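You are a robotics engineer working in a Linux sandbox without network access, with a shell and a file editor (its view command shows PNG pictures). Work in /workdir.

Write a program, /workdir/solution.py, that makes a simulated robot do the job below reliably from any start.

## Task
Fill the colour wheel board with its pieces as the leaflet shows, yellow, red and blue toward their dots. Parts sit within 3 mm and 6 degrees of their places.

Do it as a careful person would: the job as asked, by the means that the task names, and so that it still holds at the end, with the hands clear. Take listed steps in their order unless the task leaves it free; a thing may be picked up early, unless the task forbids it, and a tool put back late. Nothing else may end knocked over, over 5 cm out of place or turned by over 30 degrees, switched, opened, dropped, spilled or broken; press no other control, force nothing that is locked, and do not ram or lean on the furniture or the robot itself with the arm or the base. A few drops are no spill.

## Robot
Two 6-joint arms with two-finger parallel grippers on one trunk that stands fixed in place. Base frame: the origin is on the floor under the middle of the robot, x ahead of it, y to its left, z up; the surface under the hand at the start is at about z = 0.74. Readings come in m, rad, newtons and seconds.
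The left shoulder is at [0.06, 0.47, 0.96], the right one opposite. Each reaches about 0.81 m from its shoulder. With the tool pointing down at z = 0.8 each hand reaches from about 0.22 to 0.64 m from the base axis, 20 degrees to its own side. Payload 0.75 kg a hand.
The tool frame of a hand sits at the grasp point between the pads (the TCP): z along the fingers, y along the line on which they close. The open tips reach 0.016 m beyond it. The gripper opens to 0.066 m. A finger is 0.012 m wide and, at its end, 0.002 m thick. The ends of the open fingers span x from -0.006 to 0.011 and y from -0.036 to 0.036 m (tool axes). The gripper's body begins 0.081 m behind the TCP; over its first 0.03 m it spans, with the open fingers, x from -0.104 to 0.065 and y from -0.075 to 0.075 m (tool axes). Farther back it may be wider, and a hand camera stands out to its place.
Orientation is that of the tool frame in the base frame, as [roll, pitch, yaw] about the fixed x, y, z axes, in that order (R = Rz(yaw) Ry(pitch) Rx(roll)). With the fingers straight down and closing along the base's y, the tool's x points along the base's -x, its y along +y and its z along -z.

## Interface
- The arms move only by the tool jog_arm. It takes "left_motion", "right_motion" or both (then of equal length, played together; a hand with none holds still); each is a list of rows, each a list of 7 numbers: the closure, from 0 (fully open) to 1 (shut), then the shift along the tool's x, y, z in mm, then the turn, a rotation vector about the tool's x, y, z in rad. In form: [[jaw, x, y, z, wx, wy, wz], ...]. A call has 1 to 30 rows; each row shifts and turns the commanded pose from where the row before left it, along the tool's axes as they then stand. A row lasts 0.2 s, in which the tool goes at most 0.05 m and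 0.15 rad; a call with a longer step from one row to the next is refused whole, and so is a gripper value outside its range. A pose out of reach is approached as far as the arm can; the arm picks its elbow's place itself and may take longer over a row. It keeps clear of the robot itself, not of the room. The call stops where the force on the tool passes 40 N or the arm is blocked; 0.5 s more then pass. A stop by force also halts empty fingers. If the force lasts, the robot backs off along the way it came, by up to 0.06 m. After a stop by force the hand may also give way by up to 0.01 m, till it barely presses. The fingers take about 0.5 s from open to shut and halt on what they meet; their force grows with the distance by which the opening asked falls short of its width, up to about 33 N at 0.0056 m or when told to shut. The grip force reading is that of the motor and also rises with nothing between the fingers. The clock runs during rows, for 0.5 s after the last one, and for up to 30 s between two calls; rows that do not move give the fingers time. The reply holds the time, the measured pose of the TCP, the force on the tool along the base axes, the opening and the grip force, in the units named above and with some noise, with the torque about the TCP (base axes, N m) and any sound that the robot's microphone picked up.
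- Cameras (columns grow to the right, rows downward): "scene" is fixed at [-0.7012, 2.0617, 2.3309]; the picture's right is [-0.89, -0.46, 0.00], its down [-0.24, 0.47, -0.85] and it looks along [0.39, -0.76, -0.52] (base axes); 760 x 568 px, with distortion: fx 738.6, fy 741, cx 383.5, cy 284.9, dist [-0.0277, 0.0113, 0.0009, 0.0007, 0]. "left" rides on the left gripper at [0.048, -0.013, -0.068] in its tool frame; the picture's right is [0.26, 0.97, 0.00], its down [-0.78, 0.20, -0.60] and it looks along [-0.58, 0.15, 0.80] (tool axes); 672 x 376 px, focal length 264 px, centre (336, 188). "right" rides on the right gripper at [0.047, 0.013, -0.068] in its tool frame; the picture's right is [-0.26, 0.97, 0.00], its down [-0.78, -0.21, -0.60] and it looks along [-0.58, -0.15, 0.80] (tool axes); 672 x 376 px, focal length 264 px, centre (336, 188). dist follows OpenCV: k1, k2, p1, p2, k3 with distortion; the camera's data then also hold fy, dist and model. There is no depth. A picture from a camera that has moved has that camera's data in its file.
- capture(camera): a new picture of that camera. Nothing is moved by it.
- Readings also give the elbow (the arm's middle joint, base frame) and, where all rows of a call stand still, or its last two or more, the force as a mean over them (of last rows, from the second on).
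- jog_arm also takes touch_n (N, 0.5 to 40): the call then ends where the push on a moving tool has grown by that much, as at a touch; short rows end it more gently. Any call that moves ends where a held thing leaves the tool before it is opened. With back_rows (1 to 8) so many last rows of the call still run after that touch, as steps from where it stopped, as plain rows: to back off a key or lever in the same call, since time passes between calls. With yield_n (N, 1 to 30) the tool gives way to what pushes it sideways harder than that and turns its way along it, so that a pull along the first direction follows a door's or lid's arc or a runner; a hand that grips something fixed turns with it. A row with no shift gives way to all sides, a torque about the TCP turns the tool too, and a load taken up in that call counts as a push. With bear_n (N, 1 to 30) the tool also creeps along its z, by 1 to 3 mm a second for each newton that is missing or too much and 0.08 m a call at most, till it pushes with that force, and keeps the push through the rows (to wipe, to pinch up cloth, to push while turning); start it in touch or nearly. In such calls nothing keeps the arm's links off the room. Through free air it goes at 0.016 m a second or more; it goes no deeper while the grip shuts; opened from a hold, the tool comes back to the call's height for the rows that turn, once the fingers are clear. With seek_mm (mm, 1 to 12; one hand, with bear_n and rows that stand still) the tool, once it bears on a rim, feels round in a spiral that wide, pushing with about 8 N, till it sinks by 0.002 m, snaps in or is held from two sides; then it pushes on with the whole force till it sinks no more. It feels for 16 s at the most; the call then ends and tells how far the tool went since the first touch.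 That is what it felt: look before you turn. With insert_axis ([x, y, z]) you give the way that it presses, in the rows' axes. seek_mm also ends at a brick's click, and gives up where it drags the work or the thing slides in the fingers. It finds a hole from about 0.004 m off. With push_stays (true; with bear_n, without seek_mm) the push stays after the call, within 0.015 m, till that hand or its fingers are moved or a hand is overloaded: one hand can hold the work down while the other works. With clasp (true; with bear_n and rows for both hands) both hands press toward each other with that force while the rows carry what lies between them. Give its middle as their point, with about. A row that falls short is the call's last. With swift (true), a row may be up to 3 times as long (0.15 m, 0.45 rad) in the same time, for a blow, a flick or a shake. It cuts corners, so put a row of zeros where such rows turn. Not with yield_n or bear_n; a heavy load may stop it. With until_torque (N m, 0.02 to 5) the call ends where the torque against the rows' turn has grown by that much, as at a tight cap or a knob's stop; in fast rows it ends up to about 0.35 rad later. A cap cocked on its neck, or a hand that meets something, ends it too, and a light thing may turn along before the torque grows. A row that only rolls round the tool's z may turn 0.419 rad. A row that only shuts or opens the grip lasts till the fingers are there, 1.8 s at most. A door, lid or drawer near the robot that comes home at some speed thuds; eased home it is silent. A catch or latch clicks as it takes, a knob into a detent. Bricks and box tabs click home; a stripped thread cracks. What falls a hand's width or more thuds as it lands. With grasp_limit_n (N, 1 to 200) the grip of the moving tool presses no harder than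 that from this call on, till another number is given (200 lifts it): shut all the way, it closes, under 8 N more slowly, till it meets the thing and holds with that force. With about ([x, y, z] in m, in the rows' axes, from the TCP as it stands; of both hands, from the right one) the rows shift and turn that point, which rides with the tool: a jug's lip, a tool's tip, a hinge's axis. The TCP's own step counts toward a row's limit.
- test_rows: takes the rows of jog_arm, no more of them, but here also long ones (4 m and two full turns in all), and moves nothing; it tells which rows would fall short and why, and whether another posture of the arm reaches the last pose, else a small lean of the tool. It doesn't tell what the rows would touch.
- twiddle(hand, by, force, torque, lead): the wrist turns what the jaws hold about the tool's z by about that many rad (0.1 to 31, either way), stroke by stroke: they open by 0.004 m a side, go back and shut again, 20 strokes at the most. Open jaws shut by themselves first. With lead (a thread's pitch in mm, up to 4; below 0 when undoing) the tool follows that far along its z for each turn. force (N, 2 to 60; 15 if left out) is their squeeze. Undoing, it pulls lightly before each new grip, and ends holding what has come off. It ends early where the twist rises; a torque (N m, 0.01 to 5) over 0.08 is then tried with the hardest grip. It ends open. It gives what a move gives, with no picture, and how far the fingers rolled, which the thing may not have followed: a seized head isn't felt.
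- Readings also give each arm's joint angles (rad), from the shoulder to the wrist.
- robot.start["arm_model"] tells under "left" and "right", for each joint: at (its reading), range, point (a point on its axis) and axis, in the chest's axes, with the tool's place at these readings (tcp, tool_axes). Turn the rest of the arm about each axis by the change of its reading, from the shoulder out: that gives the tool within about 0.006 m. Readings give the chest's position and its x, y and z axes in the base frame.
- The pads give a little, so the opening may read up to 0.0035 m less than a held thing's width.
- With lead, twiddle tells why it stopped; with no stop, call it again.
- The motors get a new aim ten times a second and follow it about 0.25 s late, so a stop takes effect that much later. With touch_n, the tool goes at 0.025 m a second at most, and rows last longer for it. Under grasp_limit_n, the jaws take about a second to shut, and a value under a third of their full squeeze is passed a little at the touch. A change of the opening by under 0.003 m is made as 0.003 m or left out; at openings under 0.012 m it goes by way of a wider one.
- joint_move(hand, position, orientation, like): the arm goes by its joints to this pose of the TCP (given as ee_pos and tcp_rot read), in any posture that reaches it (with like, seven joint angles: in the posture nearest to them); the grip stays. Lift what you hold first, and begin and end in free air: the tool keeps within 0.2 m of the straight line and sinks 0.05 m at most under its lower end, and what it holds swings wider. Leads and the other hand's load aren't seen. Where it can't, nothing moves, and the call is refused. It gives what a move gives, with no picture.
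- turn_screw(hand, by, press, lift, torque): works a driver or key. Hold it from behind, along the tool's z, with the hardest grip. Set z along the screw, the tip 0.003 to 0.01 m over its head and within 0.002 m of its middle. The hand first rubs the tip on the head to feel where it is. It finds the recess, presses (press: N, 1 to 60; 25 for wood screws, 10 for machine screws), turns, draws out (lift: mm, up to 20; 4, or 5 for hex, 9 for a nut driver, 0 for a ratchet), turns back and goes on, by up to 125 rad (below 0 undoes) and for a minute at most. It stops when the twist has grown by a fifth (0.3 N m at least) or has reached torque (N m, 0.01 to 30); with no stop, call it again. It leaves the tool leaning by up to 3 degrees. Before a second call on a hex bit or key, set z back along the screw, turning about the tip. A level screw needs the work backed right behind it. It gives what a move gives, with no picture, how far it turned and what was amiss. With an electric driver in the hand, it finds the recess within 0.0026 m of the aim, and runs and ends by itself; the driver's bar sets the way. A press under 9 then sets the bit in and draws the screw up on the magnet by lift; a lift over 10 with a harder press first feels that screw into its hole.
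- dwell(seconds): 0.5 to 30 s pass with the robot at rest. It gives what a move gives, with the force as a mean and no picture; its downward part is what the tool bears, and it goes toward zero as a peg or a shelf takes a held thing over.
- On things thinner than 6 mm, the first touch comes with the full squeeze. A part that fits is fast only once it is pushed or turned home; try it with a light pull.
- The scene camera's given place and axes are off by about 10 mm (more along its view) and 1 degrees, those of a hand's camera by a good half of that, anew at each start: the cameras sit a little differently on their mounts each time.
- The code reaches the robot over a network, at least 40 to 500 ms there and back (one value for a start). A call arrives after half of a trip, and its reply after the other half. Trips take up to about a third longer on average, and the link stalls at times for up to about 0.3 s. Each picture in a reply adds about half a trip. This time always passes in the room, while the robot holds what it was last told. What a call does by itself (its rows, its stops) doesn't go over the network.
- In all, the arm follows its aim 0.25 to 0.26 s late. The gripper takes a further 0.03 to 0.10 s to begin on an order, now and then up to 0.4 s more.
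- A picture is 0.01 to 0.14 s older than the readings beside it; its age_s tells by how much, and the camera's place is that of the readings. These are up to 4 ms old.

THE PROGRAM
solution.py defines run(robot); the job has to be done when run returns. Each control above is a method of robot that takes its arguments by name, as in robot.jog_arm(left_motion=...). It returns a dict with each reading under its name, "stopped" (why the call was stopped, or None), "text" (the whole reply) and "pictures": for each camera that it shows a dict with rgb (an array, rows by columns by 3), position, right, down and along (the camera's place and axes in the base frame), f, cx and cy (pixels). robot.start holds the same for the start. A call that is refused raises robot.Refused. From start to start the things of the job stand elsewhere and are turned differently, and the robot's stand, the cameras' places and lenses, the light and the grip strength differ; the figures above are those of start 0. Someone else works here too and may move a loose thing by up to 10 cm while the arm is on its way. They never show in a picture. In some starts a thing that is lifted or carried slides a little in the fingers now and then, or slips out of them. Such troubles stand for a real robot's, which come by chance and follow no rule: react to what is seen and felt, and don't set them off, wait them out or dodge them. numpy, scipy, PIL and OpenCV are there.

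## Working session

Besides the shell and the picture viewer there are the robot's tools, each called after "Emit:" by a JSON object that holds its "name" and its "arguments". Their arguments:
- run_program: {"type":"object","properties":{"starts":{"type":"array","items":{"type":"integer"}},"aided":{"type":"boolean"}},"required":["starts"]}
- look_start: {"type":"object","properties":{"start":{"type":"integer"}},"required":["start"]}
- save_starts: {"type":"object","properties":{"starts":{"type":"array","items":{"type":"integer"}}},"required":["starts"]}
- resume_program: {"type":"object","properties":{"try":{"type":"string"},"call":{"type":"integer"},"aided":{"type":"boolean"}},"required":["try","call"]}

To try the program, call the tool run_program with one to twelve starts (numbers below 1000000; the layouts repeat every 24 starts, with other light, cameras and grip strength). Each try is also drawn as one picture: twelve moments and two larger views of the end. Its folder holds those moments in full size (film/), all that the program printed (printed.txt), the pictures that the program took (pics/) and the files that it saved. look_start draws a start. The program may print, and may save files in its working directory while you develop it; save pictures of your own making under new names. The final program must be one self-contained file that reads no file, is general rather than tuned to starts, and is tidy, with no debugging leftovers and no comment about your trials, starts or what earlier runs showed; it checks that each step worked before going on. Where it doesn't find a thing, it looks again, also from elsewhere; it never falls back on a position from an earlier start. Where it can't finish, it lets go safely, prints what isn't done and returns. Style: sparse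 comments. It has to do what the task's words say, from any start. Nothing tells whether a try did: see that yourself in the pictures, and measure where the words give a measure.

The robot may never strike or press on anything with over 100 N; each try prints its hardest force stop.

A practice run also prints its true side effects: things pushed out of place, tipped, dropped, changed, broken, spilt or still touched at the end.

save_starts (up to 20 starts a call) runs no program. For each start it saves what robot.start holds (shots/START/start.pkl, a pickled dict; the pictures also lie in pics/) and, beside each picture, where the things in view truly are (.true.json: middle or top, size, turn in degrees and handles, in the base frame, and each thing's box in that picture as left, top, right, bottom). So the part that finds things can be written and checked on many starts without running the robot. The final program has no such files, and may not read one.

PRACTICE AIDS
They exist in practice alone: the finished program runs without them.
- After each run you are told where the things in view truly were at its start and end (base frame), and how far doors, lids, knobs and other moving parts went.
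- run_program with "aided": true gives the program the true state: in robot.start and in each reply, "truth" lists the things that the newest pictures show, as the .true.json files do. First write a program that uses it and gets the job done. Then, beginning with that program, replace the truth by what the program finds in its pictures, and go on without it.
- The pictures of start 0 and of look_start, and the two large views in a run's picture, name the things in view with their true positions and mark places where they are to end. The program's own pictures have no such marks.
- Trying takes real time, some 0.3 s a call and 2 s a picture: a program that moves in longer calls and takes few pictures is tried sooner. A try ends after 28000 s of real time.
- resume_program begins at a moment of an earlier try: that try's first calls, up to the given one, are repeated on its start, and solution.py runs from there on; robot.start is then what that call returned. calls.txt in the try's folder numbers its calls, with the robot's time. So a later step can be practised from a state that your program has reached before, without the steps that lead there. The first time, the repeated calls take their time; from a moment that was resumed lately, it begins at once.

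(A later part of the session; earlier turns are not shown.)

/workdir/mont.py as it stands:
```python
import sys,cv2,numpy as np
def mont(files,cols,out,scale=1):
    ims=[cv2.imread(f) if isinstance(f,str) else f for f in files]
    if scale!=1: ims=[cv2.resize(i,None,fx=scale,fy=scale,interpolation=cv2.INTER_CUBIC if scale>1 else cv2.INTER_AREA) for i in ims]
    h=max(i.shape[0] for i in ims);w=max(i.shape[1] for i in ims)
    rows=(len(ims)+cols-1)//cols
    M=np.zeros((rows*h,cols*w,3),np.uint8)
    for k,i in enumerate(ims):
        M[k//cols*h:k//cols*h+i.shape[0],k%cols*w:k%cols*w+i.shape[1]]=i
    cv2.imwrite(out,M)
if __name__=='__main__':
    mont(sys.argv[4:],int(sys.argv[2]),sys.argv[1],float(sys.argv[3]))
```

View /workdir/v/a.png

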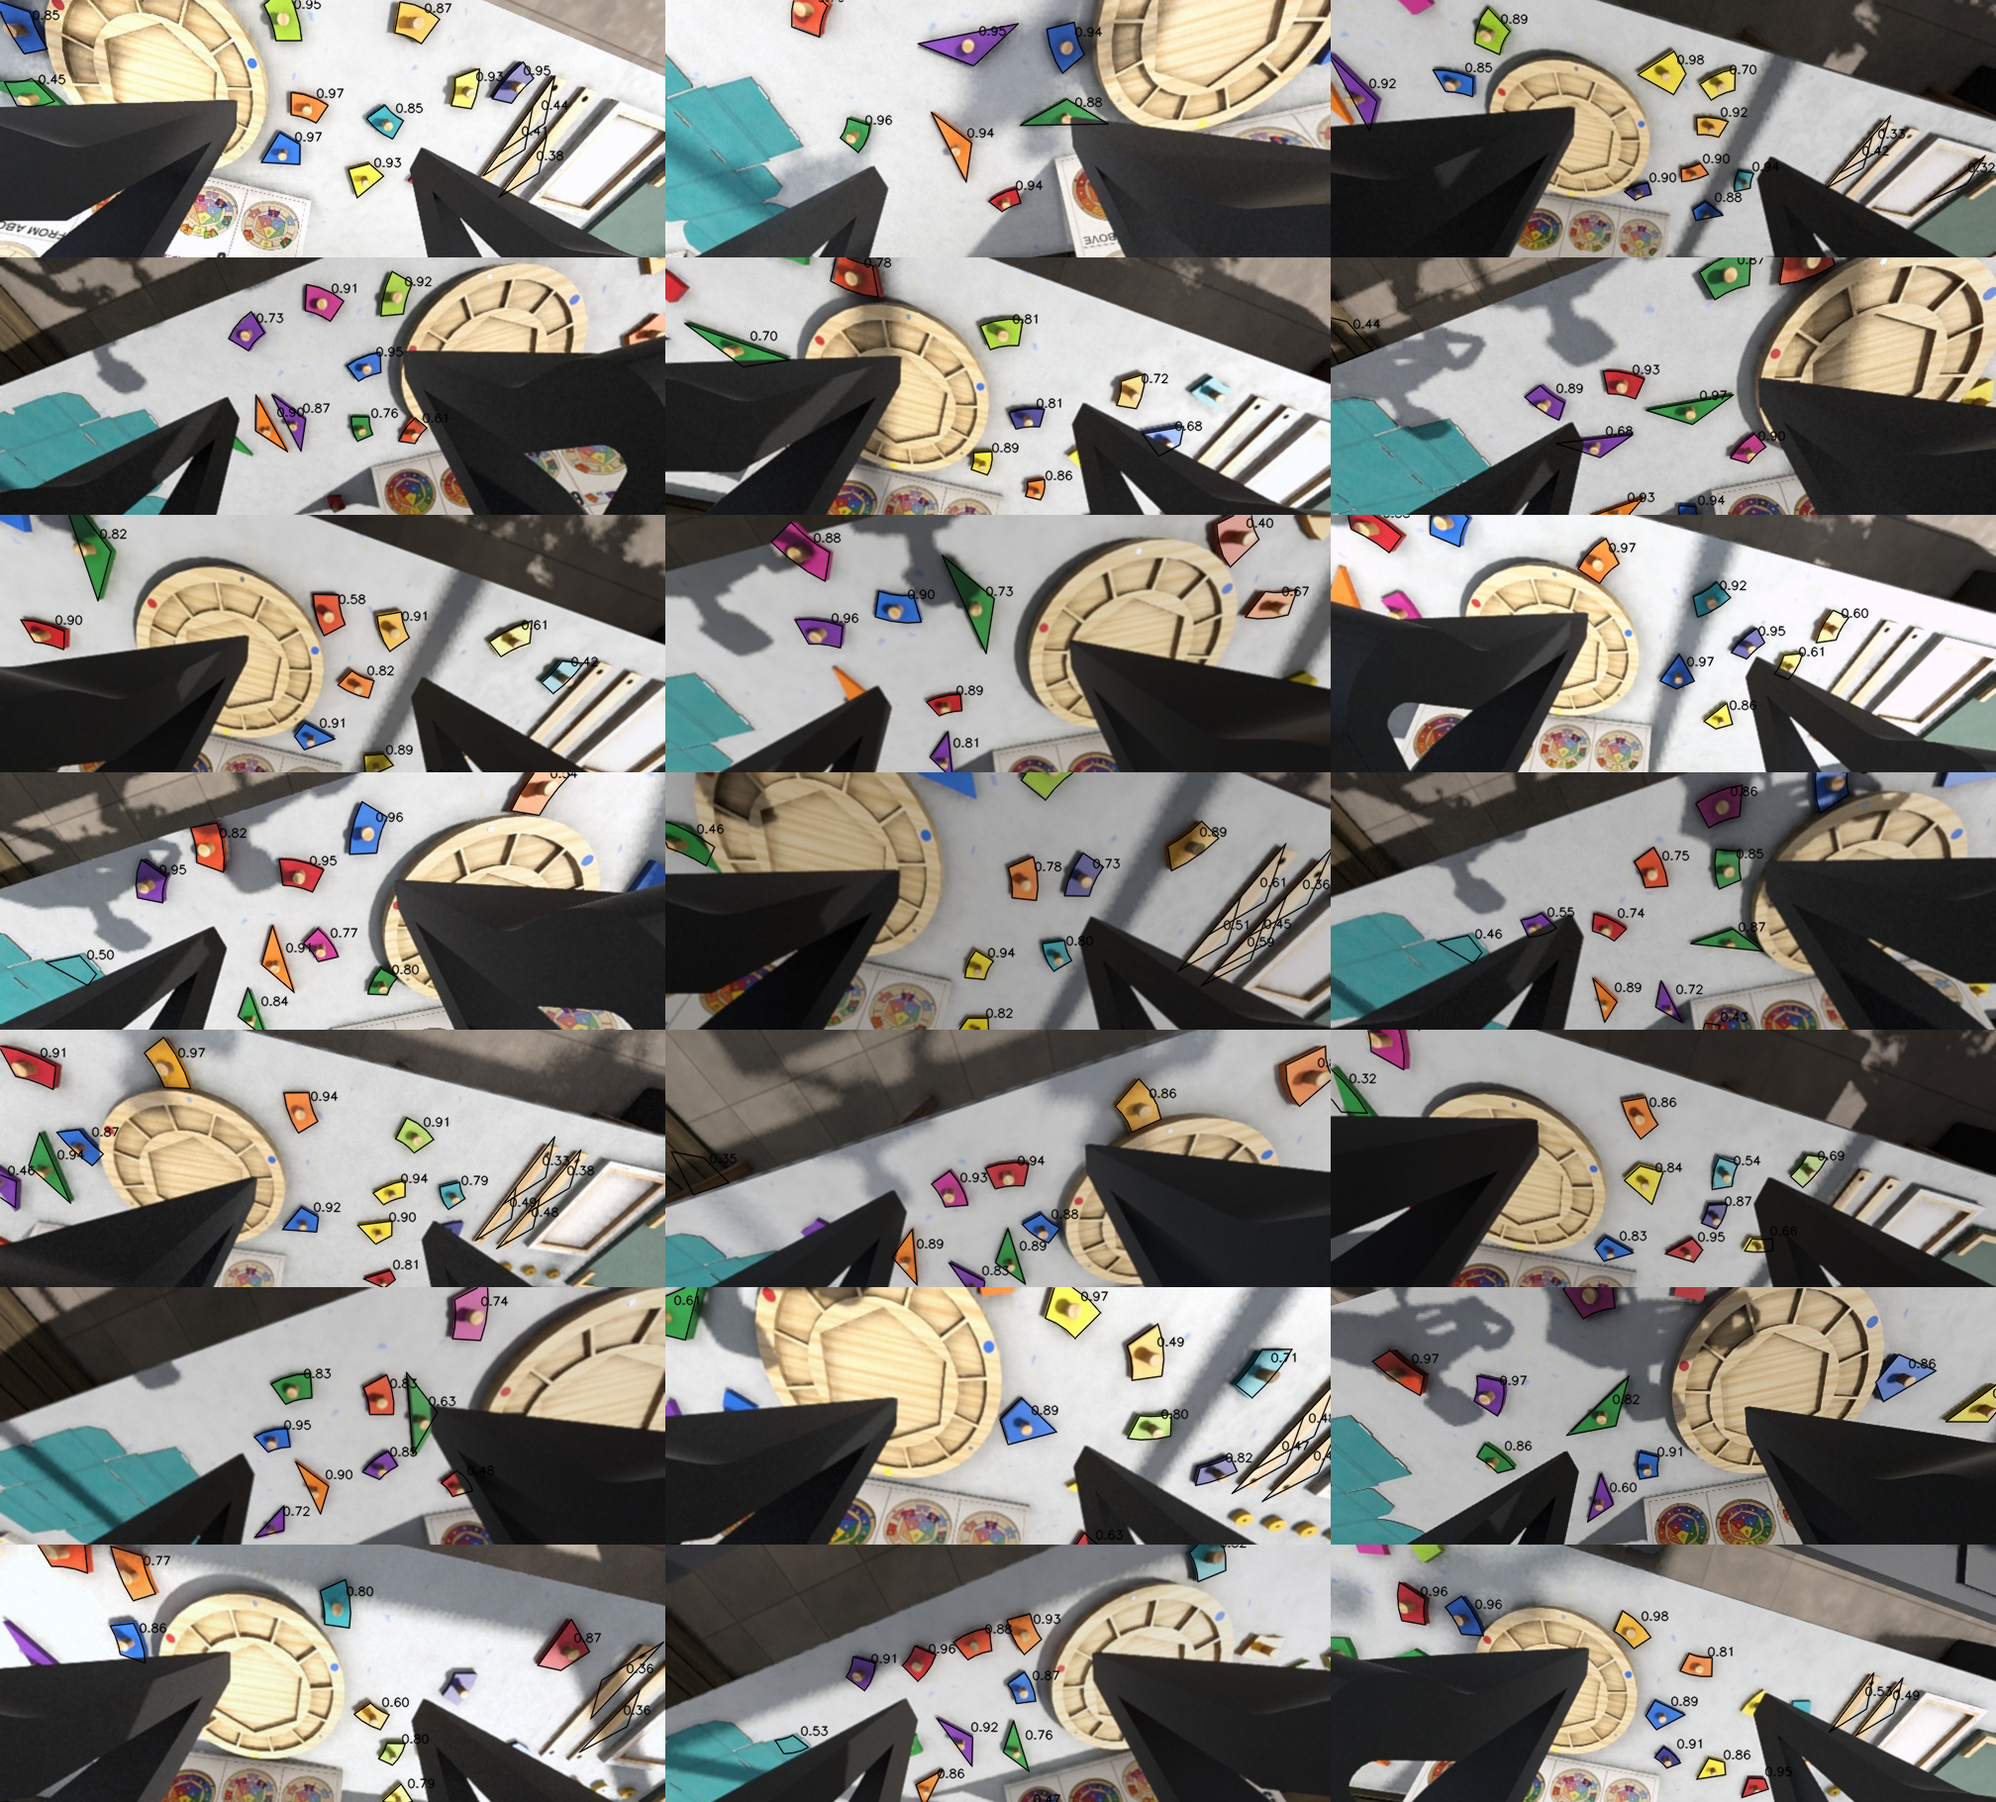

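```bash
cd /workdir && ls -la . src dev runs && cat src/a_geom.py
```

```text
.:
total 44
drwxr-xr-x  9 agent agent 4096 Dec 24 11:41 .
drwxr-xr-x 22 root  root  4096 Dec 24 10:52 ..
drwxr-xr-x  2 agent agent 4096 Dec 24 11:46 dev
-rw-r--r--  1 agent agent  627 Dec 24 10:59 mont.py
drwxr-xr-x  2 agent agent 4096 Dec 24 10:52 pics
drwxr-xr-x  8 agent agent 4096 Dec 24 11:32 runs
drwxr-xr-x 26 agent agent 4096 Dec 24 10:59 shots
-rw-r--r--  1 agent agent 3997 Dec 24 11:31 solution.py
drwxr-xr-x  2 agent agent 4096 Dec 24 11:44 src
drwxr-xr-x  3 agent agent 4096 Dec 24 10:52 start0
drwxr-xr-x  2 agent agent 4096 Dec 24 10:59 v

dev:
total 216
drwxr-xr-x 2 agent agent  4096 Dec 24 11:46 .
drwxr-xr-x 9 agent agent  4096 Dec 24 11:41 ..
-rw-r--r-- 1 agent agent 22626 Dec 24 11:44 _all.py
-rw-r--r-- 1 agent agent  7995 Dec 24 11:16 b1.pkl
-rw-r--r-- 1 agent agent   944 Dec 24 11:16 b1.py
-rw-r--r-- 1 agent agent   494 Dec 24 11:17 c1.pkl
-rw-r--r-- 1 agent agent  1758 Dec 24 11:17 c1.py
-rw-r--r-- 1 agent agent  1083 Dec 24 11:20 f0.py
-rw-r--r-- 1 agent agent  3771 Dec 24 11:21 f1.py
-rw-r--r-- 1 agent agent  4010 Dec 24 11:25 g1.pkl
-rw-r--r-- 1 agent agent  1526 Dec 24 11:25 g1.py
-rw-r--r-- 1 agent agent  1043 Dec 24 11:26 g2.py
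-rw-r--r-- 1 agent agent  1072 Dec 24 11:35 g3.py
-rw-r--r-- 1 agent agent  1006 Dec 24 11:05 geo0.py
-rw-r--r-- 1 agent agent   698 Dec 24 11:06 geo1.pkl
-rw-r--r-- 1 agent agent  4101 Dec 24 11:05 geo1.py
-rw-r--r-- 1 agent agent   557 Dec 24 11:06 k1.py
-rw-r--r-- 1 agent agent   911 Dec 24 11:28 k2.py
-rw-r--r-- 1 agent agent   669 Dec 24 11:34 k3.py
-rw-r--r-- 1 agent agent   859 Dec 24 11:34 k4.py
-rw-r--r-- 1 agent agent  1473 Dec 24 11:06 kin.py
-rw-r--r-- 1 agent agent  1084 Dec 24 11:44 lib.py
-rw-r--r-- 1 agent agent   681 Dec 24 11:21 m1.py
-rw-r--r-- 1 agent agent   328 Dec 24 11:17 p0.py
-rw-r--r-- 1 agent agent   961 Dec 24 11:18 p1.py
-rw-r--r-- 1 agent agent  1324 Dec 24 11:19 p2.pkl
-rw-r--r-- 1 agent agent  6043 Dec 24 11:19 p2.py
-rw-r--r-- 1 agent agent  2346 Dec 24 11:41 t1.py
-rw-r--r-- 1 agent agent 61428 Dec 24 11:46 t2.pkl
-rw-r--r-- 1 agent agent  2107 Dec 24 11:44 t2.py
-rw-r--r-- 1 agent agent  5274 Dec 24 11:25 vis0.py

runs:
total 32
drwxr-xr-x 8 agent agent 4096 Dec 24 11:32 .
drwxr-xr-x 9 agent agent 4096 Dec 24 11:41 ..
drwxr-xr-x 3 agent agent 4096 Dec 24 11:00 003_start5
drwxr-xr-x 4 agent agent 4096 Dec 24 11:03 004_start0
drwxr-xr-x 4 agent agent 4096 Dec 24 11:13 005_start0
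drwxr-xr-x 4 agent agent 4096 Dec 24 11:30 006_start0
drwxr-xr-x 4 agent agent 4096 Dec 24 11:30 006_start24
drwxr-xr-x 4 agent agent 4096 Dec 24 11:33 007_start0

src:
total 32
drwxr-xr-x 2 agent agent  4096 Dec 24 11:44 .
drwxr-xr-x 9 agent agent  4096 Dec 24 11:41 ..
-rw-r--r-- 1 agent agent  3344 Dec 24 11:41 a_geom.py
-rw-r--r-- 1 agent agent 19282 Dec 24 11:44 b_vision.py
"""Fill the colour wheel board with its 18 pieces, in the leaflet's order."""
import itertools

import cv2
import numpy as np
from scipy.optimize import linear_sum_assignment
from scipy.spatial.transform import Rotation

MM = 1e-3
DEG = np.pi / 180
UP = np.array([0., 0., 1.])

# The board's frame lies in its top face, x toward the yellow dot.
TABLE_Z = 0.74
BOARD_H = 21.5 * MM
POCKET = 6 * MM
RIM_R, RING_OUT, RING_IN, WALL, HEXAGON_R, DOT_R = np.array([126.3, 110.2, 78.5, 1.6, 72.1, 119]) * MM

# A piece's frame lies in its top face, z along the knob, x away from the board's middle.
THICK, KNOB_R, KNOB_H = 9 * MM, 6 * MM, 16 * MM
OUTLINE = {
    'segment': np.array([(15.38, 9.5), (12.39, 26.55), (-17.58, 18.61), (-15.78, 6.29),
                         (-15.78, -6.29), (-17.58, -18.61), (12.39, -26.55), (15.38, -9.5)]) * MM,
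    'kite': np.array([(43, 0), (-9.5, 30.3), (-27, 0), (-9.5, -30.3)]) * MM,
    'triangle': np.array([(23.2, 0), (-11.7, 60.5), (-11.7, -60.5)]) * MM}
SEAT_R = {'segment': 94 * MM, 'kite': 27.6 * MM, 'triangle': 48.3 * MM}

# Clockwise from the yellow dot, 30 degrees apart, with the hue of each paint.
HUE = {'yellow': 55, 'amber': 38, 'orange': 22, 'vermilion': 10, 'red': -2, 'magenta': -35,
       'violet': -85, 'indigo': -115, 'blue': -140, 'turquoise': -175, 'green': 135, 'lime': 78}
ORDER = ([(c, 'triangle') for c in ('green', 'violet', 'orange')]
         + [(c, 'kite') for c in ('blue', 'red', 'yellow')]
         + [(c, 'segment') for c in ('blue', 'red', 'yellow', 'green', 'violet', 'orange',
                                     'lime', 'turquoise', 'indigo', 'magenta', 'vermilion', 'amber')])


def turn(v):
    return Rotation.from_rotvec(np.asarray(v, float)).as_matrix()


def frame(rot=np.eye(3), pos=(0, 0, 0)):
    rot, pos = np.asarray(rot), np.asarray(pos)
    out = np.zeros(np.broadcast_shapes(rot.shape[:-2], pos.shape[:-1]) + (4, 4))
    out[..., :3, :3], out[..., :3, 3], out[..., 3, 3] = rot, pos, 1
    return out


def shift(x, y, z):
    return frame(pos=(x, y, z))


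def flat(pos, yaw):
    return frame(turn(np.multiply.outer(yaw, UP)), pos)


def inv(t):
    rot = np.swapaxes(t[..., :3, :3], -1, -2)
    return frame(rot, -(rot @ t[..., :3, 3:])[..., 0])


def apply(t, points):
    return points @ np.swapaxes(t[..., :3, :3], -1, -2) + t[..., None, :3, 3]


def twist(x):
    return frame(turn(x[3:]), x[:3])


def untwist(t):
    return np.concatenate([t[..., :3, 3], Rotation.from_matrix(t[..., :3, :3]).as_rotvec()], -1)


def yaw_of(t):
    return np.arctan2(t[1, 0] - t[0, 1], t[0, 0] + t[1, 1])


def lean_of(t):
    return np.arccos(np.clip(t[..., 2, 2], -1, 1))


def wrap(angle):
    return (angle + np.pi) % (2 * np.pi) - np.pi


def lift(xy, z=0.):
    xy = np.asarray(xy, float)
    return np.concatenate([xy, np.full(xy.shape[:-1] + (1,), z)], -1)


def circle(angles):
    return np.stack([np.cos(angles), np.sin(angles)], -1)


def grid(*axes):
    return np.stack(np.meshgrid(*axes, indexing='ij'), -1).reshape(-1, len(axes))


def span(half, step):
    n = int(round(half / step))
    return np.arange(-n, n + 1) * step


def seat(name):
    """Pose of a piece in its pocket, in the board's frame."""
    colour, kind = name
    angle = -30 * DEG * list(HUE).index(colour)
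    return flat(lift(SEAT_R[kind] * circle(angle), THICK - POCKET), angle)
```

```bash
cd /workdir && cat src/b_vision.py && cat dev/lib.py
```

```text
# ---------------------------------------------------------------- pictures

FINGERTIP = np.array([2.3, 0, 16.5]) * MM
FINGER_PARTS = [np.array(part) * MM for part in (
    [(x, y, 16.5) for x in (-2.7, 7.3) for y in (0, 1.8)] + [(x, y, -38) for x in (-21.5, 18.5) for y in (5, 25.5)],
    [(x, y, z) for x, z in ((18, -35), (26, -41), (29, -48), (29, -60), (-30, -60), (-22, -35)) for y in (4, 27)])]
KNOB_HULL = np.vstack([lift(KNOB_R * circle(np.arange(12) * 30 * DEG), z) for z in (0, KNOB_H)])
BOARD_HULL = np.vstack([lift(RIM_R * circle(np.arange(36) * 10 * DEG), z) for z in (0, -BOARD_H)])


def nominal_mount(hand):
    s = 1 if hand == 'right' else -1
    axes = [[-.256 * s, -.7755, -.577], [.9667, -.2055 * s, -.1527 * s], [0, -.5969, .8023]]
    return frame(Rotation.from_matrix(axes).as_matrix(), (.0475, .013 * s, -.068))


def body_hull(kind):
    return np.vstack([lift(OUTLINE[kind], z) for z in (0, -THICK)])


def chroma_of(rgb):
    r, g, b = np.moveaxis(rgb, -1, 0)
    return (r - .5 * (g + b) + .866j * (g - b)) / (np.maximum(np.maximum(r, g), b) + 12)


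def likeness(chroma, paint):
    """1 where a colour is that paint in any light, 0 where it is not."""
    along = chroma / paint
    return np.clip(along.real, 0, 1) * np.exp(-(along.imag / (.4 * np.maximum(along.real, .2))) ** 2)


class View:
    """A hand camera's picture, white-balanced, with the arm's readings beside it."""

    def __init__(self, picture, arm):
        self.arm, self.q, self.width = arm, arm.q.copy(), arm.width
        self.f, self.centre = picture['f'], np.array([picture['cx'], picture['cy']]) - .5
        raw = cv2.GaussianBlur(np.asarray(picture['rgb'], np.float32), (0, 0), .6)
        self.size = np.array(raw.shape[1::-1])
        self.burnt = (raw.max(2) > 250).astype(np.float32)
        self.im = raw / self.white_of(raw)
        self.lum = np.log(self.im[..., :2].mean(2) + 60)
        self.warm = (self.im[..., 0] - self.im[..., 2]) / (self.im.mean(2) + 40)

    def white_of(self, raw):
        pixels = raw[::4, ::4].reshape(-1, 3)
        pixels = pixels[(pixels.min(1) > 100) & (pixels.max(1) < 250) & (abs(chroma_of(pixels / self.arm.white)) < .13)]
        if len(pixels) > 600:
            pixels = pixels[pixels.sum(1) >= np.median(pixels.sum(1))]
            self.arm.white = np.median(pixels / pixels.mean(1)[:, None], 0)
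        return self.arm.white

    @property
    def pose(self):
        return self.arm.tool(self.q) @ self.arm.mount

    def pixels(self, points):
        return points[..., :2] / np.maximum(points[..., 2:], 4 * MM) * self.f + self.centre

    def project(self, pose, points):
        return self.pixels(apply(pose, points))

    def sample(self, image, uv):
        flat_uv = np.asarray(uv, np.float32).reshape(-1, 2)
        padded = np.zeros((len(flat_uv) // 1024 + 1, 1024, 2), np.float32)
        padded.reshape(-1, 2)[:len(flat_uv)] = flat_uv
        out = cv2.remap(image, padded, None, cv2.INTER_LINEAR, borderMode=cv2.BORDER_CONSTANT)
        return out.reshape((-1,) + image.shape[2:])[:len(flat_uv)].reshape(np.shape(uv)[:-1] + image.shape[2:])

    def cover(self, mask, pose, hull, grow=2):
        points = apply(pose, hull)
        if points[:, 2].max() > 10 * MM:
            corners = cv2.convexHull(np.int32(np.clip(self.pixels(points), -8000, 8000) * 4))
            cv2.fillConvexPoly(mask, corners, 0, cv2.LINE_8, 2)
            cv2.polylines(mask, [corners], True, 0, 2 * grow, cv2.LINE_8, 2)

    def cover_piece(self, mask, pose, kind, grow=2):
        self.cover(mask, pose, body_hull(kind), grow)
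        self.cover(mask, pose, KNOB_HULL, grow)

    def free(self):
        """Mask of what the gripper does not hide."""
        mask = np.zeros(self.im.shape[:2], np.float32)
        mask[2:-2, 2:-2] = 1
        for side, part in itertools.product((-1, 1), FINGER_PARTS):
            self.cover(mask, inv(self.arm.mount), (part + (0, self.width / 2, 0)) * (1, side, 1), 3)
        dark = cv2.morphologyEx(np.uint8(self.im.max(2) < 80), cv2.MORPH_OPEN, np.ones((15, 15)))
        dark[:self.size[1] * 2 // 3] = 0
        mask[cv2.dilate(dark, np.ones((9, 9))) > 0] = 0
        return mask


class Edges:
    """Points on an object's edges, with their directions, outward sides and how they show in a picture."""

    def __init__(self, points, along, outward, contrast, mask, weight=1.):
        self.points, self.along, self.outward = (np.asarray(a, float).reshape(-1, 3) for a in (points, along, outward))
        self.contrast, self.mask, self.weight = contrast, mask, weight

    def moved(self, pose):
        rot = pose[:3, :3].T
        return Edges(apply(pose, self.points), self.along @ rot, self.outward @ rot, self.contrast, self.mask, self.weight)

    def shown(self, view, pose):
        points, rot = apply(pose, self.points), pose[:3, :3].T
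        uv = view.pixels(points)
        normal = (view.pixels(points + 1e-4 * self.along @ rot) - uv)[:, ::-1] * (1, -1)
        normal /= np.linalg.norm(normal, axis=1)[:, None] + 1e-12
        normal *= np.sign(((view.pixels(points + 1e-4 * self.outward @ rot) - uv) * normal).sum(1))[:, None]
        seen = (points[:, 2] > 15 * MM) & (view.sample(self.mask, uv) > .9)
        return self.points[seen], uv[seen], normal[seen]

    def match(self, view, pose, reach):
        points, uv, normal = self.shown(view, pose)
        steps = span(reach + 2, .5)
        line = uv[:, None] + steps[:, None] * normal[:, None]
        contrast = self.contrast(line)[:, 1:-1]
        contrast = np.minimum(contrast, 2 + .3 * contrast)
        steps = steps[2:-2]
        best = np.clip((contrast * (1 - .5 * (steps / (reach + 1)) ** 2)).argmax(1), 1, len(steps) - 2)
        left, mid, right = (contrast[np.arange(len(best)), best + k] for k in (-1, 0, 1))
        offset = steps[best] + .5 * np.clip(.5 * (left - right) / np.minimum(left - 2 * mid + right, -1e-6), -1, 1)
        return points, uv + offset[:, None] * normal, normal, np.clip(mid - .2, 0, 1), np.full(len(uv), self.weight)


def fall_of(view, image, unit):
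    def contrast(line):
        values = view.sample(image, line)
        return (values[:, :-2] - values[:, 2:]) / unit
    return contrast


def paint_edge(view, paint, inner):
    def contrast(line):
        rgb = view.sample(view.im, line)
        change = np.linalg.norm(rgb[:, :-2] - rgb[:, 2:], axis=2) / (4 + .03 * (rgb[:, :-2] + rgb[:, 2:]).max(2))
        like = np.pad(likeness(chroma_of(rgb), paint), ((0, 0), (3, 3)), 'edge')
        before, after = like[:, :-8], like[:, 8:]
        agree = np.minimum(before, after) / .5 if inner else (before - after) / .35
        return change * (.15 + .85 * np.clip(agree, 0, 1))
    return contrast


class Fit:
    """An object's pose in the camera's frame, found by drawing its edges onto those in the picture."""

    def __init__(self, view, start, model, sigma, reaches, prior=None):
        self.view, self.pose = view, start
        prior = start if prior is None else prior
        firmness = np.diag(1 / np.square(sigma)) if np.ndim(sigma) == 1 else sigma
        for reach in reaches:
            parts = [edges.match(view, self.pose, reach) for edges in model(self.pose)]
            points, found, normal, strength, weight = (np.concatenate(a) for a in zip(*parts))
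            for _ in range(4):
                at = apply(self.pose, points)
                miss = ((view.pixels(at) - found) * normal).sum(1)
                slope = np.c_[normal, -(normal * at[:, :2]).sum(1) / at[:, 2]] * view.f / at[:, 2:] @ self.pose[:3, :3]
                slope = np.c_[slope, np.cross(points, slope)]
                trust = weight * strength / (1 + (2.5 * miss / reach) ** 2) ** 2
                self.information = slope.T @ (slope * trust[:, None])
                pull = slope.T @ (trust * miss) + firmness @ untwist(inv(prior) @ self.pose)
                self.pose = self.pose @ twist(-np.linalg.solve(self.information + firmness, pull))
        self.count = len(points)
        self.support = (strength * np.exp(-miss ** 2)).sum()
        self.score = self.support / max(self.count, 1)

    @property
    def world(self):
        return self.view.pose @ self.pose


def fit_fingers(views):
    """Where the camera really sits on the hand, from the open fingers, which stay put in its pictures."""
    view, mount = views[0], views[0].arm.mount
    bright = np.sort([v.im.max(2) for v in views], 0)[-1 - len(views) // 4]
    lines = [((7.3, 1.8, 16.5), (14.7, 17.3, -19.5), (1, 1, .5), 20), ((7.3, 0, 16.5), (-2.7, 0, 16.5), (0, 0, 1), 8),
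             ((-2.7, 0, 16.5), (-15.1, 3.4, -19.5), (-1, -1, 0), 20)]
    rows = np.vstack([np.array([(a + t * np.subtract(b, a) + (0, view.width / MM / 2, 0), np.subtract(b, a), out)
                                for t in np.linspace(.08, .92, n)]) * (1, side, 1)
                      for side in (-1, 1) for a, b, out, n in lines])
    edges = Edges(rows[:, 0] * MM - FINGERTIP, rows[:, 1] / 10, rows[:, 2], fall_of(view, -bright, 15),
                  np.ones_like(bright))
    start = inv(mount) @ frame(pos=FINGERTIP)
    points, _, normal = edges.shown(view, start)
    dark = cv2.GaussianBlur(np.clip((150 - bright) / 60, 0, 1), (0, 0), 1)
    moves = np.float32(grid(*[span(21 * MM, 1.5 * MM)] * 3))
    uv = view.pixels(np.float32(apply(start, points)) + moves[:, None])
    score = (view.sample(dark, uv - 4 * normal) - view.sample(dark, uv + 4 * normal)).mean(1)
    start = frame(pos=moves[score.argmax()]) @ start
    return Fit(view, start, lambda pose: [edges], [.01] * 3 + [.1 * DEG] * 3, (5, 3, 2, 2))


# ---------------------------------------------------------------- pieces

def piece_model(view, kind, paint, mask, tops_only=False):
    corners = OUTLINE[kind]
    points, along = [], []
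    for a, b in zip(corners, np.roll(corners, -1, 0)):
        length = np.linalg.norm(b - a)
        for t in np.linspace(0, 1, int(length / (2 * MM)) + 2)[1:-1]:
            points.append(a + t * (b - a))
            along.append((b - a) / length)
    points, along = lift(points), lift(along)
    outward = np.cross(along, UP)

    def model(pose):
        eye = inv(pose)[:3, 3]
        clear = mask.copy()
        view.cover(clear, pose, KNOB_HULL)
        side = ((eye - points) * outward).sum(1) / ((eye - points) ** 2).sum(1) * THICK * view.f
        edges = [Edges(points[pick] - depth * UP, along[pick], outward[pick], paint_edge(view, paint, inner), clear)
                 for pick, depth, inner in ((side < 0, 0, False), (side > 3, 0, True), (side >= 0, THICK, False))]
        return edges[:2] if tops_only else edges
    return model


def top_points(kind):
    points = grid(span(60 * MM, 2 * MM), span(60 * MM, 2 * MM))
    corners = np.float32(OUTLINE[kind] / MM)
    depth = np.array([cv2.pointPolygonTest(corners, tuple(p), True) for p in points / MM])
    return lift(points[(depth > 2) & (np.linalg.norm(points, axis=1) > KNOB_R + 2 * MM)])


TOP_POINTS = {kind: top_points(kind) for kind in OUTLINE}


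def paint_of(view, pose, kind, mask):
    """Colour of a piece's top face, and the share of that face that is in sight and of this colour."""
    clear = mask.copy()
    view.cover(clear, pose, KNOB_HULL, 1)
    uv = view.project(pose, TOP_POINTS[kind])
    uv = uv[view.sample(clear, uv) > .9]
    if len(uv) < 10:
        return 1e-3 + 0j, 0.
    chroma = chroma_of(view.sample(view.im, uv))
    sound = view.sample(view.burnt, uv) < .3
    good = chroma[sound] if sound.mean() > .2 else chroma
    paint = np.median(good.real) + 1j * np.median(good.imag) + 1e-6
    return paint, np.mean(likeness(chroma, paint) > .4)


class Sighting:
    def __init__(self, kind, fit, mask):
        self.kind, self.fit, self.pose = kind, fit, fit.world
        view = fit.view
        self.paint, evenness = paint_of(view, fit.pose, kind, mask)
        self.shown = view.sample(mask, view.project(fit.pose, TOP_POINTS[kind])).mean()
        self.score = fit.score * evenness
        self.distance = np.linalg.norm(fit.pose[:3, 3])


def match_outline(like, eye):
    """Best kind, shift and turn of a piece in a map of likeness seen from above, 2 mm to a cell."""
    half = 38
    slant = -eye[:2] / eye[2] / (2 * MM)
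    knob = np.int32(np.r_[np.zeros(2), slant * KNOB_H][[1, 0, 3, 2]] * 8 + half * 8 + .5).reshape(2, 2)
    best = []
    for kind, corners in OUTLINE.items():
        tries = []
        for yaw in np.arange(36) * 10 * DEG:
            top = corners @ turn(yaw * UP)[:2, :2].T / (2 * MM) + half
            body = np.zeros((2 * half + 1,) * 2, np.float32)
            for depth in (0, THICK / 2, THICK):
                cv2.fillPoly(body, [np.int32((top - slant * depth)[:, ::-1] * 8 + .5)], 1, cv2.LINE_8, 3)
            core = cv2.erode(body, np.ones((2, 2)))
            template = core - .8 * (cv2.dilate(body, cv2.getStructuringElement(cv2.MORPH_ELLIPSE, (7, 7))) - body)
            cv2.line(template, tuple(knob[0].tolist()), tuple(knob[1].tolist()), 0, 6, cv2.LINE_8, 3)
            score = cv2.matchTemplate(like, template, cv2.TM_CCORR) / np.abs(template).sum()
            cell = np.unravel_index(score.argmax(), score.shape)
            tries.append((score[cell], kind, (np.array(cell) + half - len(like) // 2) * 2 * MM, yaw))
        tries.sort(key=lambda t: -t[0])
        best += tries[:1] + [next(t for t in tries if abs(wrap(t[3] - tries[0][3])) > 50 * DEG)]
    return sorted(best, key=lambda t: -t[0])


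def find_pieces(view, mask, height, middle, half):
    """Pieces that lie flat with their top at this height, within half (x, y) of middle."""
    camera = view.pose
    xs, ys = (m + span(h + .11, 2 * MM) for m, h in zip(middle, half))
    cells = lift(grid(xs, ys), height).reshape(len(xs), len(ys), 3)
    points = apply(inv(camera), cells)
    uv = view.pixels(points)
    known = view.sample(mask, uv) * (points[..., 2] > .02) * (np.linalg.norm(points, axis=2) < 3.5 * (camera[2, 3] - height))
    chroma = chroma_of(view.sample(view.im, uv)) * known
    smooth = cv2.blur(chroma.real, (3, 3)) + 1j * cv2.blur(chroma.imag, (3, 3))
    seeds = np.zeros(smooth.shape)
    seeds[55:-55, 55:-55] = cv2.erode(abs(smooth), np.ones((3, 3)))[55:-55, 55:-55]
    found = []
    for _ in range(60):
        i, j = np.unravel_index(seeds.argmax(), seeds.shape)
        if seeds[i, j] < .17:
            break
        window = np.s_[i - 55:i + 56, j - 55:j + 56]
        soft = likeness(chroma[window], smooth[i, j] * .7)
        labels = cv2.connectedComponents(np.uint8(soft > .5))[1]
        blob = np.uint8((labels == labels[55, 55]) & (soft > .5))
        blob[55, 55] = 1
        near = np.hypot(*np.mgrid[-55:56, -55:56]) < 25
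        seeds[window][(cv2.dilate(blob, np.ones((5, 5))) > 0) & (near | (blob.sum() > 2500))] = 0
        if not 70 < blob.sum() < 2500:
            continue
        like = np.float32((2 * np.clip(2 * soft - .5, 0, 1) - 1) * known[window])
        tries = match_outline(like, camera[:3, 3] - cells[i, j])
        options = []
        for score, kind, offset, yaw in tries[:3]:
            if score > max(.35, tries[0][0] - .1):
                start = inv(camera) @ flat(cells[i, j] + lift(offset), yaw)
                paint = paint_of(view, start, kind, mask)[0]
                scale = np.clip(2.5 * MM * view.f / np.linalg.norm(start[:3, 3]), 2, 6)
                fit = Fit(view, start, piece_model(view, kind, paint, mask), [.005] * 3 + [DEG, DEG, 10 * DEG],
                          (1.5 * scale, scale, 2, 1.5))
                options.append(Sighting(kind, fit, mask))
                options[-1].score *= np.clip(score / .7, 0, 1)
        if options:
            found.append(max(options, key=lambda s: s.score))
    kept = []
    for sighting in sorted(found, key=lambda s: -s.score):
        if (sighting.score > .3 and sighting.shown > .4 and abs(sighting.paint) > .15
                and all(np.linalg.norm((sighting.pose - k.pose)[:2, 3]) > .025 for k in kept)):
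            kept.append(sighting)
    return kept


# ---------------------------------------------------------------- board

def pocket_edges():
    rows = []
    for k in range(12):
        middle = -30 * DEG * k
        for u in circle(middle + np.linspace(-12, 12, 13) * DEG):
            rows += [(*RING_OUT * u, *-u, k), (*RING_IN * u, *u, k)]
        for side in (-1, 1):
            u = circle(middle + side * 15 * DEG)
            inward = side * np.array([u[1], -u[0]])
            rows += [(*r * u + WALL * inward, *inward, k) for r in np.linspace(.082, .106, 8)]
    for u in circle((30 + 60 * np.arange(6)) * DEG):
        rows += [(*HEXAGON_R * .866 * u + t * np.array([-u[1], u[0]]), *-u, 12) for t in np.linspace(-.032, .032, 20)]
    rows = np.array(rows)
    return lift(rows[:, :2]), lift(rows[:, 2:4]), rows[:, 4]


POCKET_EDGES = pocket_edges()


def board_model(view, pose, mask, placed):
    """Edges of the board near this pose: its rim, its empty pockets and the tops of the placed pieces."""
    wood, tops = mask.copy(), mask.copy()
    for name in placed:
        view.cover_piece(wood, pose @ placed[name].pose, name[1], 3)
        view.cover(tops, pose @ placed[name].pose, KNOB_HULL, 3)
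    points, inward, _ = POCKET_EDGES
    out = lift(circle(np.arange(1, 360, 2) * DEG))
    out = out[out @ inv(pose)[:3, 3] < RIM_R]
    parts = [Edges(points, np.cross(UP, inward), inward, fall_of(view, view.lum, .05), wood),
             Edges(out * RIM_R, np.cross(UP, out), out, fall_of(view, view.warm, .05), wood)]
    for name, piece in placed.items():
        at = pose @ piece.pose
        if view.sample(tops, view.project(at, TOP_POINTS[name[1]])).mean() > .2:
            paint = paint_of(view, at, name[1], tops)[0]
            for edges in piece_model(view, name[1], paint, tops, True)(at):
                edges.weight = .3
                parts.append(edges.moved(piece.pose))
    return lambda _: parts


def search_board(view, guess, mask, reach=(.02, .02, .012)):
    """Fit of the empty board, whose place in the camera's frame is known only roughly."""
    model = board_model(view, guess, mask, {})
    points, _, normal = model(guess)[0].shown(view, guess)
    if len(points) < 80:
        return None
    points, normal = points[::2], normal[::2]
    slope = -(cv2.Sobel(view.lum, -1, 1, 0) + 1j * cv2.Sobel(view.lum, -1, 0, 1)) / 8
    moves = grid(*[span(r, d * MM) for r, d in zip(reach, (2, 2, 3))])
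    uv = view.pixels(np.float32(apply(guess, points)) + np.float32(moves @ guess[:3, :3].T)[:, None])
    sector = np.round(np.arctan2(normal[:, 1], normal[:, 0]) * 8 / np.pi) % 16
    score = np.zeros(len(moves))
    for k in np.unique(sector):
        facing = np.clip((slope * np.exp(-1j * k * np.pi / 8)).real / (abs(slope) + 1e-6), 0, 1)
        facing = np.float32(facing ** 4 * np.clip(abs(slope) / .05, 0, 1))
        facing = cv2.GaussianBlur(cv2.dilate(facing, np.ones((5, 5))), (0, 0), 1.5)
        score += view.sample((facing - facing[mask > .5].mean()) * mask, uv[:, sector == k]).sum(1)
    fits = []
    for _ in range(4):
        move = moves[score.argmax()]
        score[np.linalg.norm(moves - move, axis=1) < 7 * MM] = -np.inf
        fits.append(Fit(view, guess @ frame(pos=move), model, [.02] * 3 + [3 * DEG] * 3, (6, 4, 3, 2, 2)))
    return max(fits, key=lambda f: f.support)
import sys,glob,pickle,json,time
sys.path.insert(0,'/workdir');sys.path.insert(0,'/workdir/dev')
from mont import mont
exec(compile(''.join(open(f).read() for f in sorted(glob.glob('/workdir/src/[a-y]_*.py'))),'/workdir/dev/_all.py','exec'))
open('/workdir/dev/_all.py','w').write(''.join(open(f).read() for f in sorted(glob.glob('/workdir/src/[a-y]_*.py'))))
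np.set_printoptions(suppress=True,linewidth=200,precision=2)
def picpose(pic): return frame(Rotation.from_matrix(np.stack([pic['right'],pic['down'],pic['along']],1)).as_matrix(),pic['position'])
def canvas(v,sc=1): return cv2.resize(np.uint8(np.clip(v.im[...,::-1],0,255)),None,fx=sc,fy=sc,interpolation=cv2.INTER_CUBIC)
def poly(im,v,T,P,col=(0,0,0),sc=1):
    cv2.polylines(im,[np.int32(((v.project(T,P)+.5)*sc-.5)*16)],True,col,1,cv2.LINE_AA,4)
def dots(im,uv,col=(255,0,0),sc=1):
    for u in uv:
        if abs(u).max()<2000: cv2.circle(im,tuple(np.int32(((u+.5)*sc-.5)*16)),12,col,-1,cv2.LINE_AA,4)
def text(im,s,uv,col=(0,0,0),sc=1): cv2.putText(im,s,tuple(np.int32(np.clip(uv*sc,-999,9999))),0,.4,col,1,cv2.LINE_AA)
```

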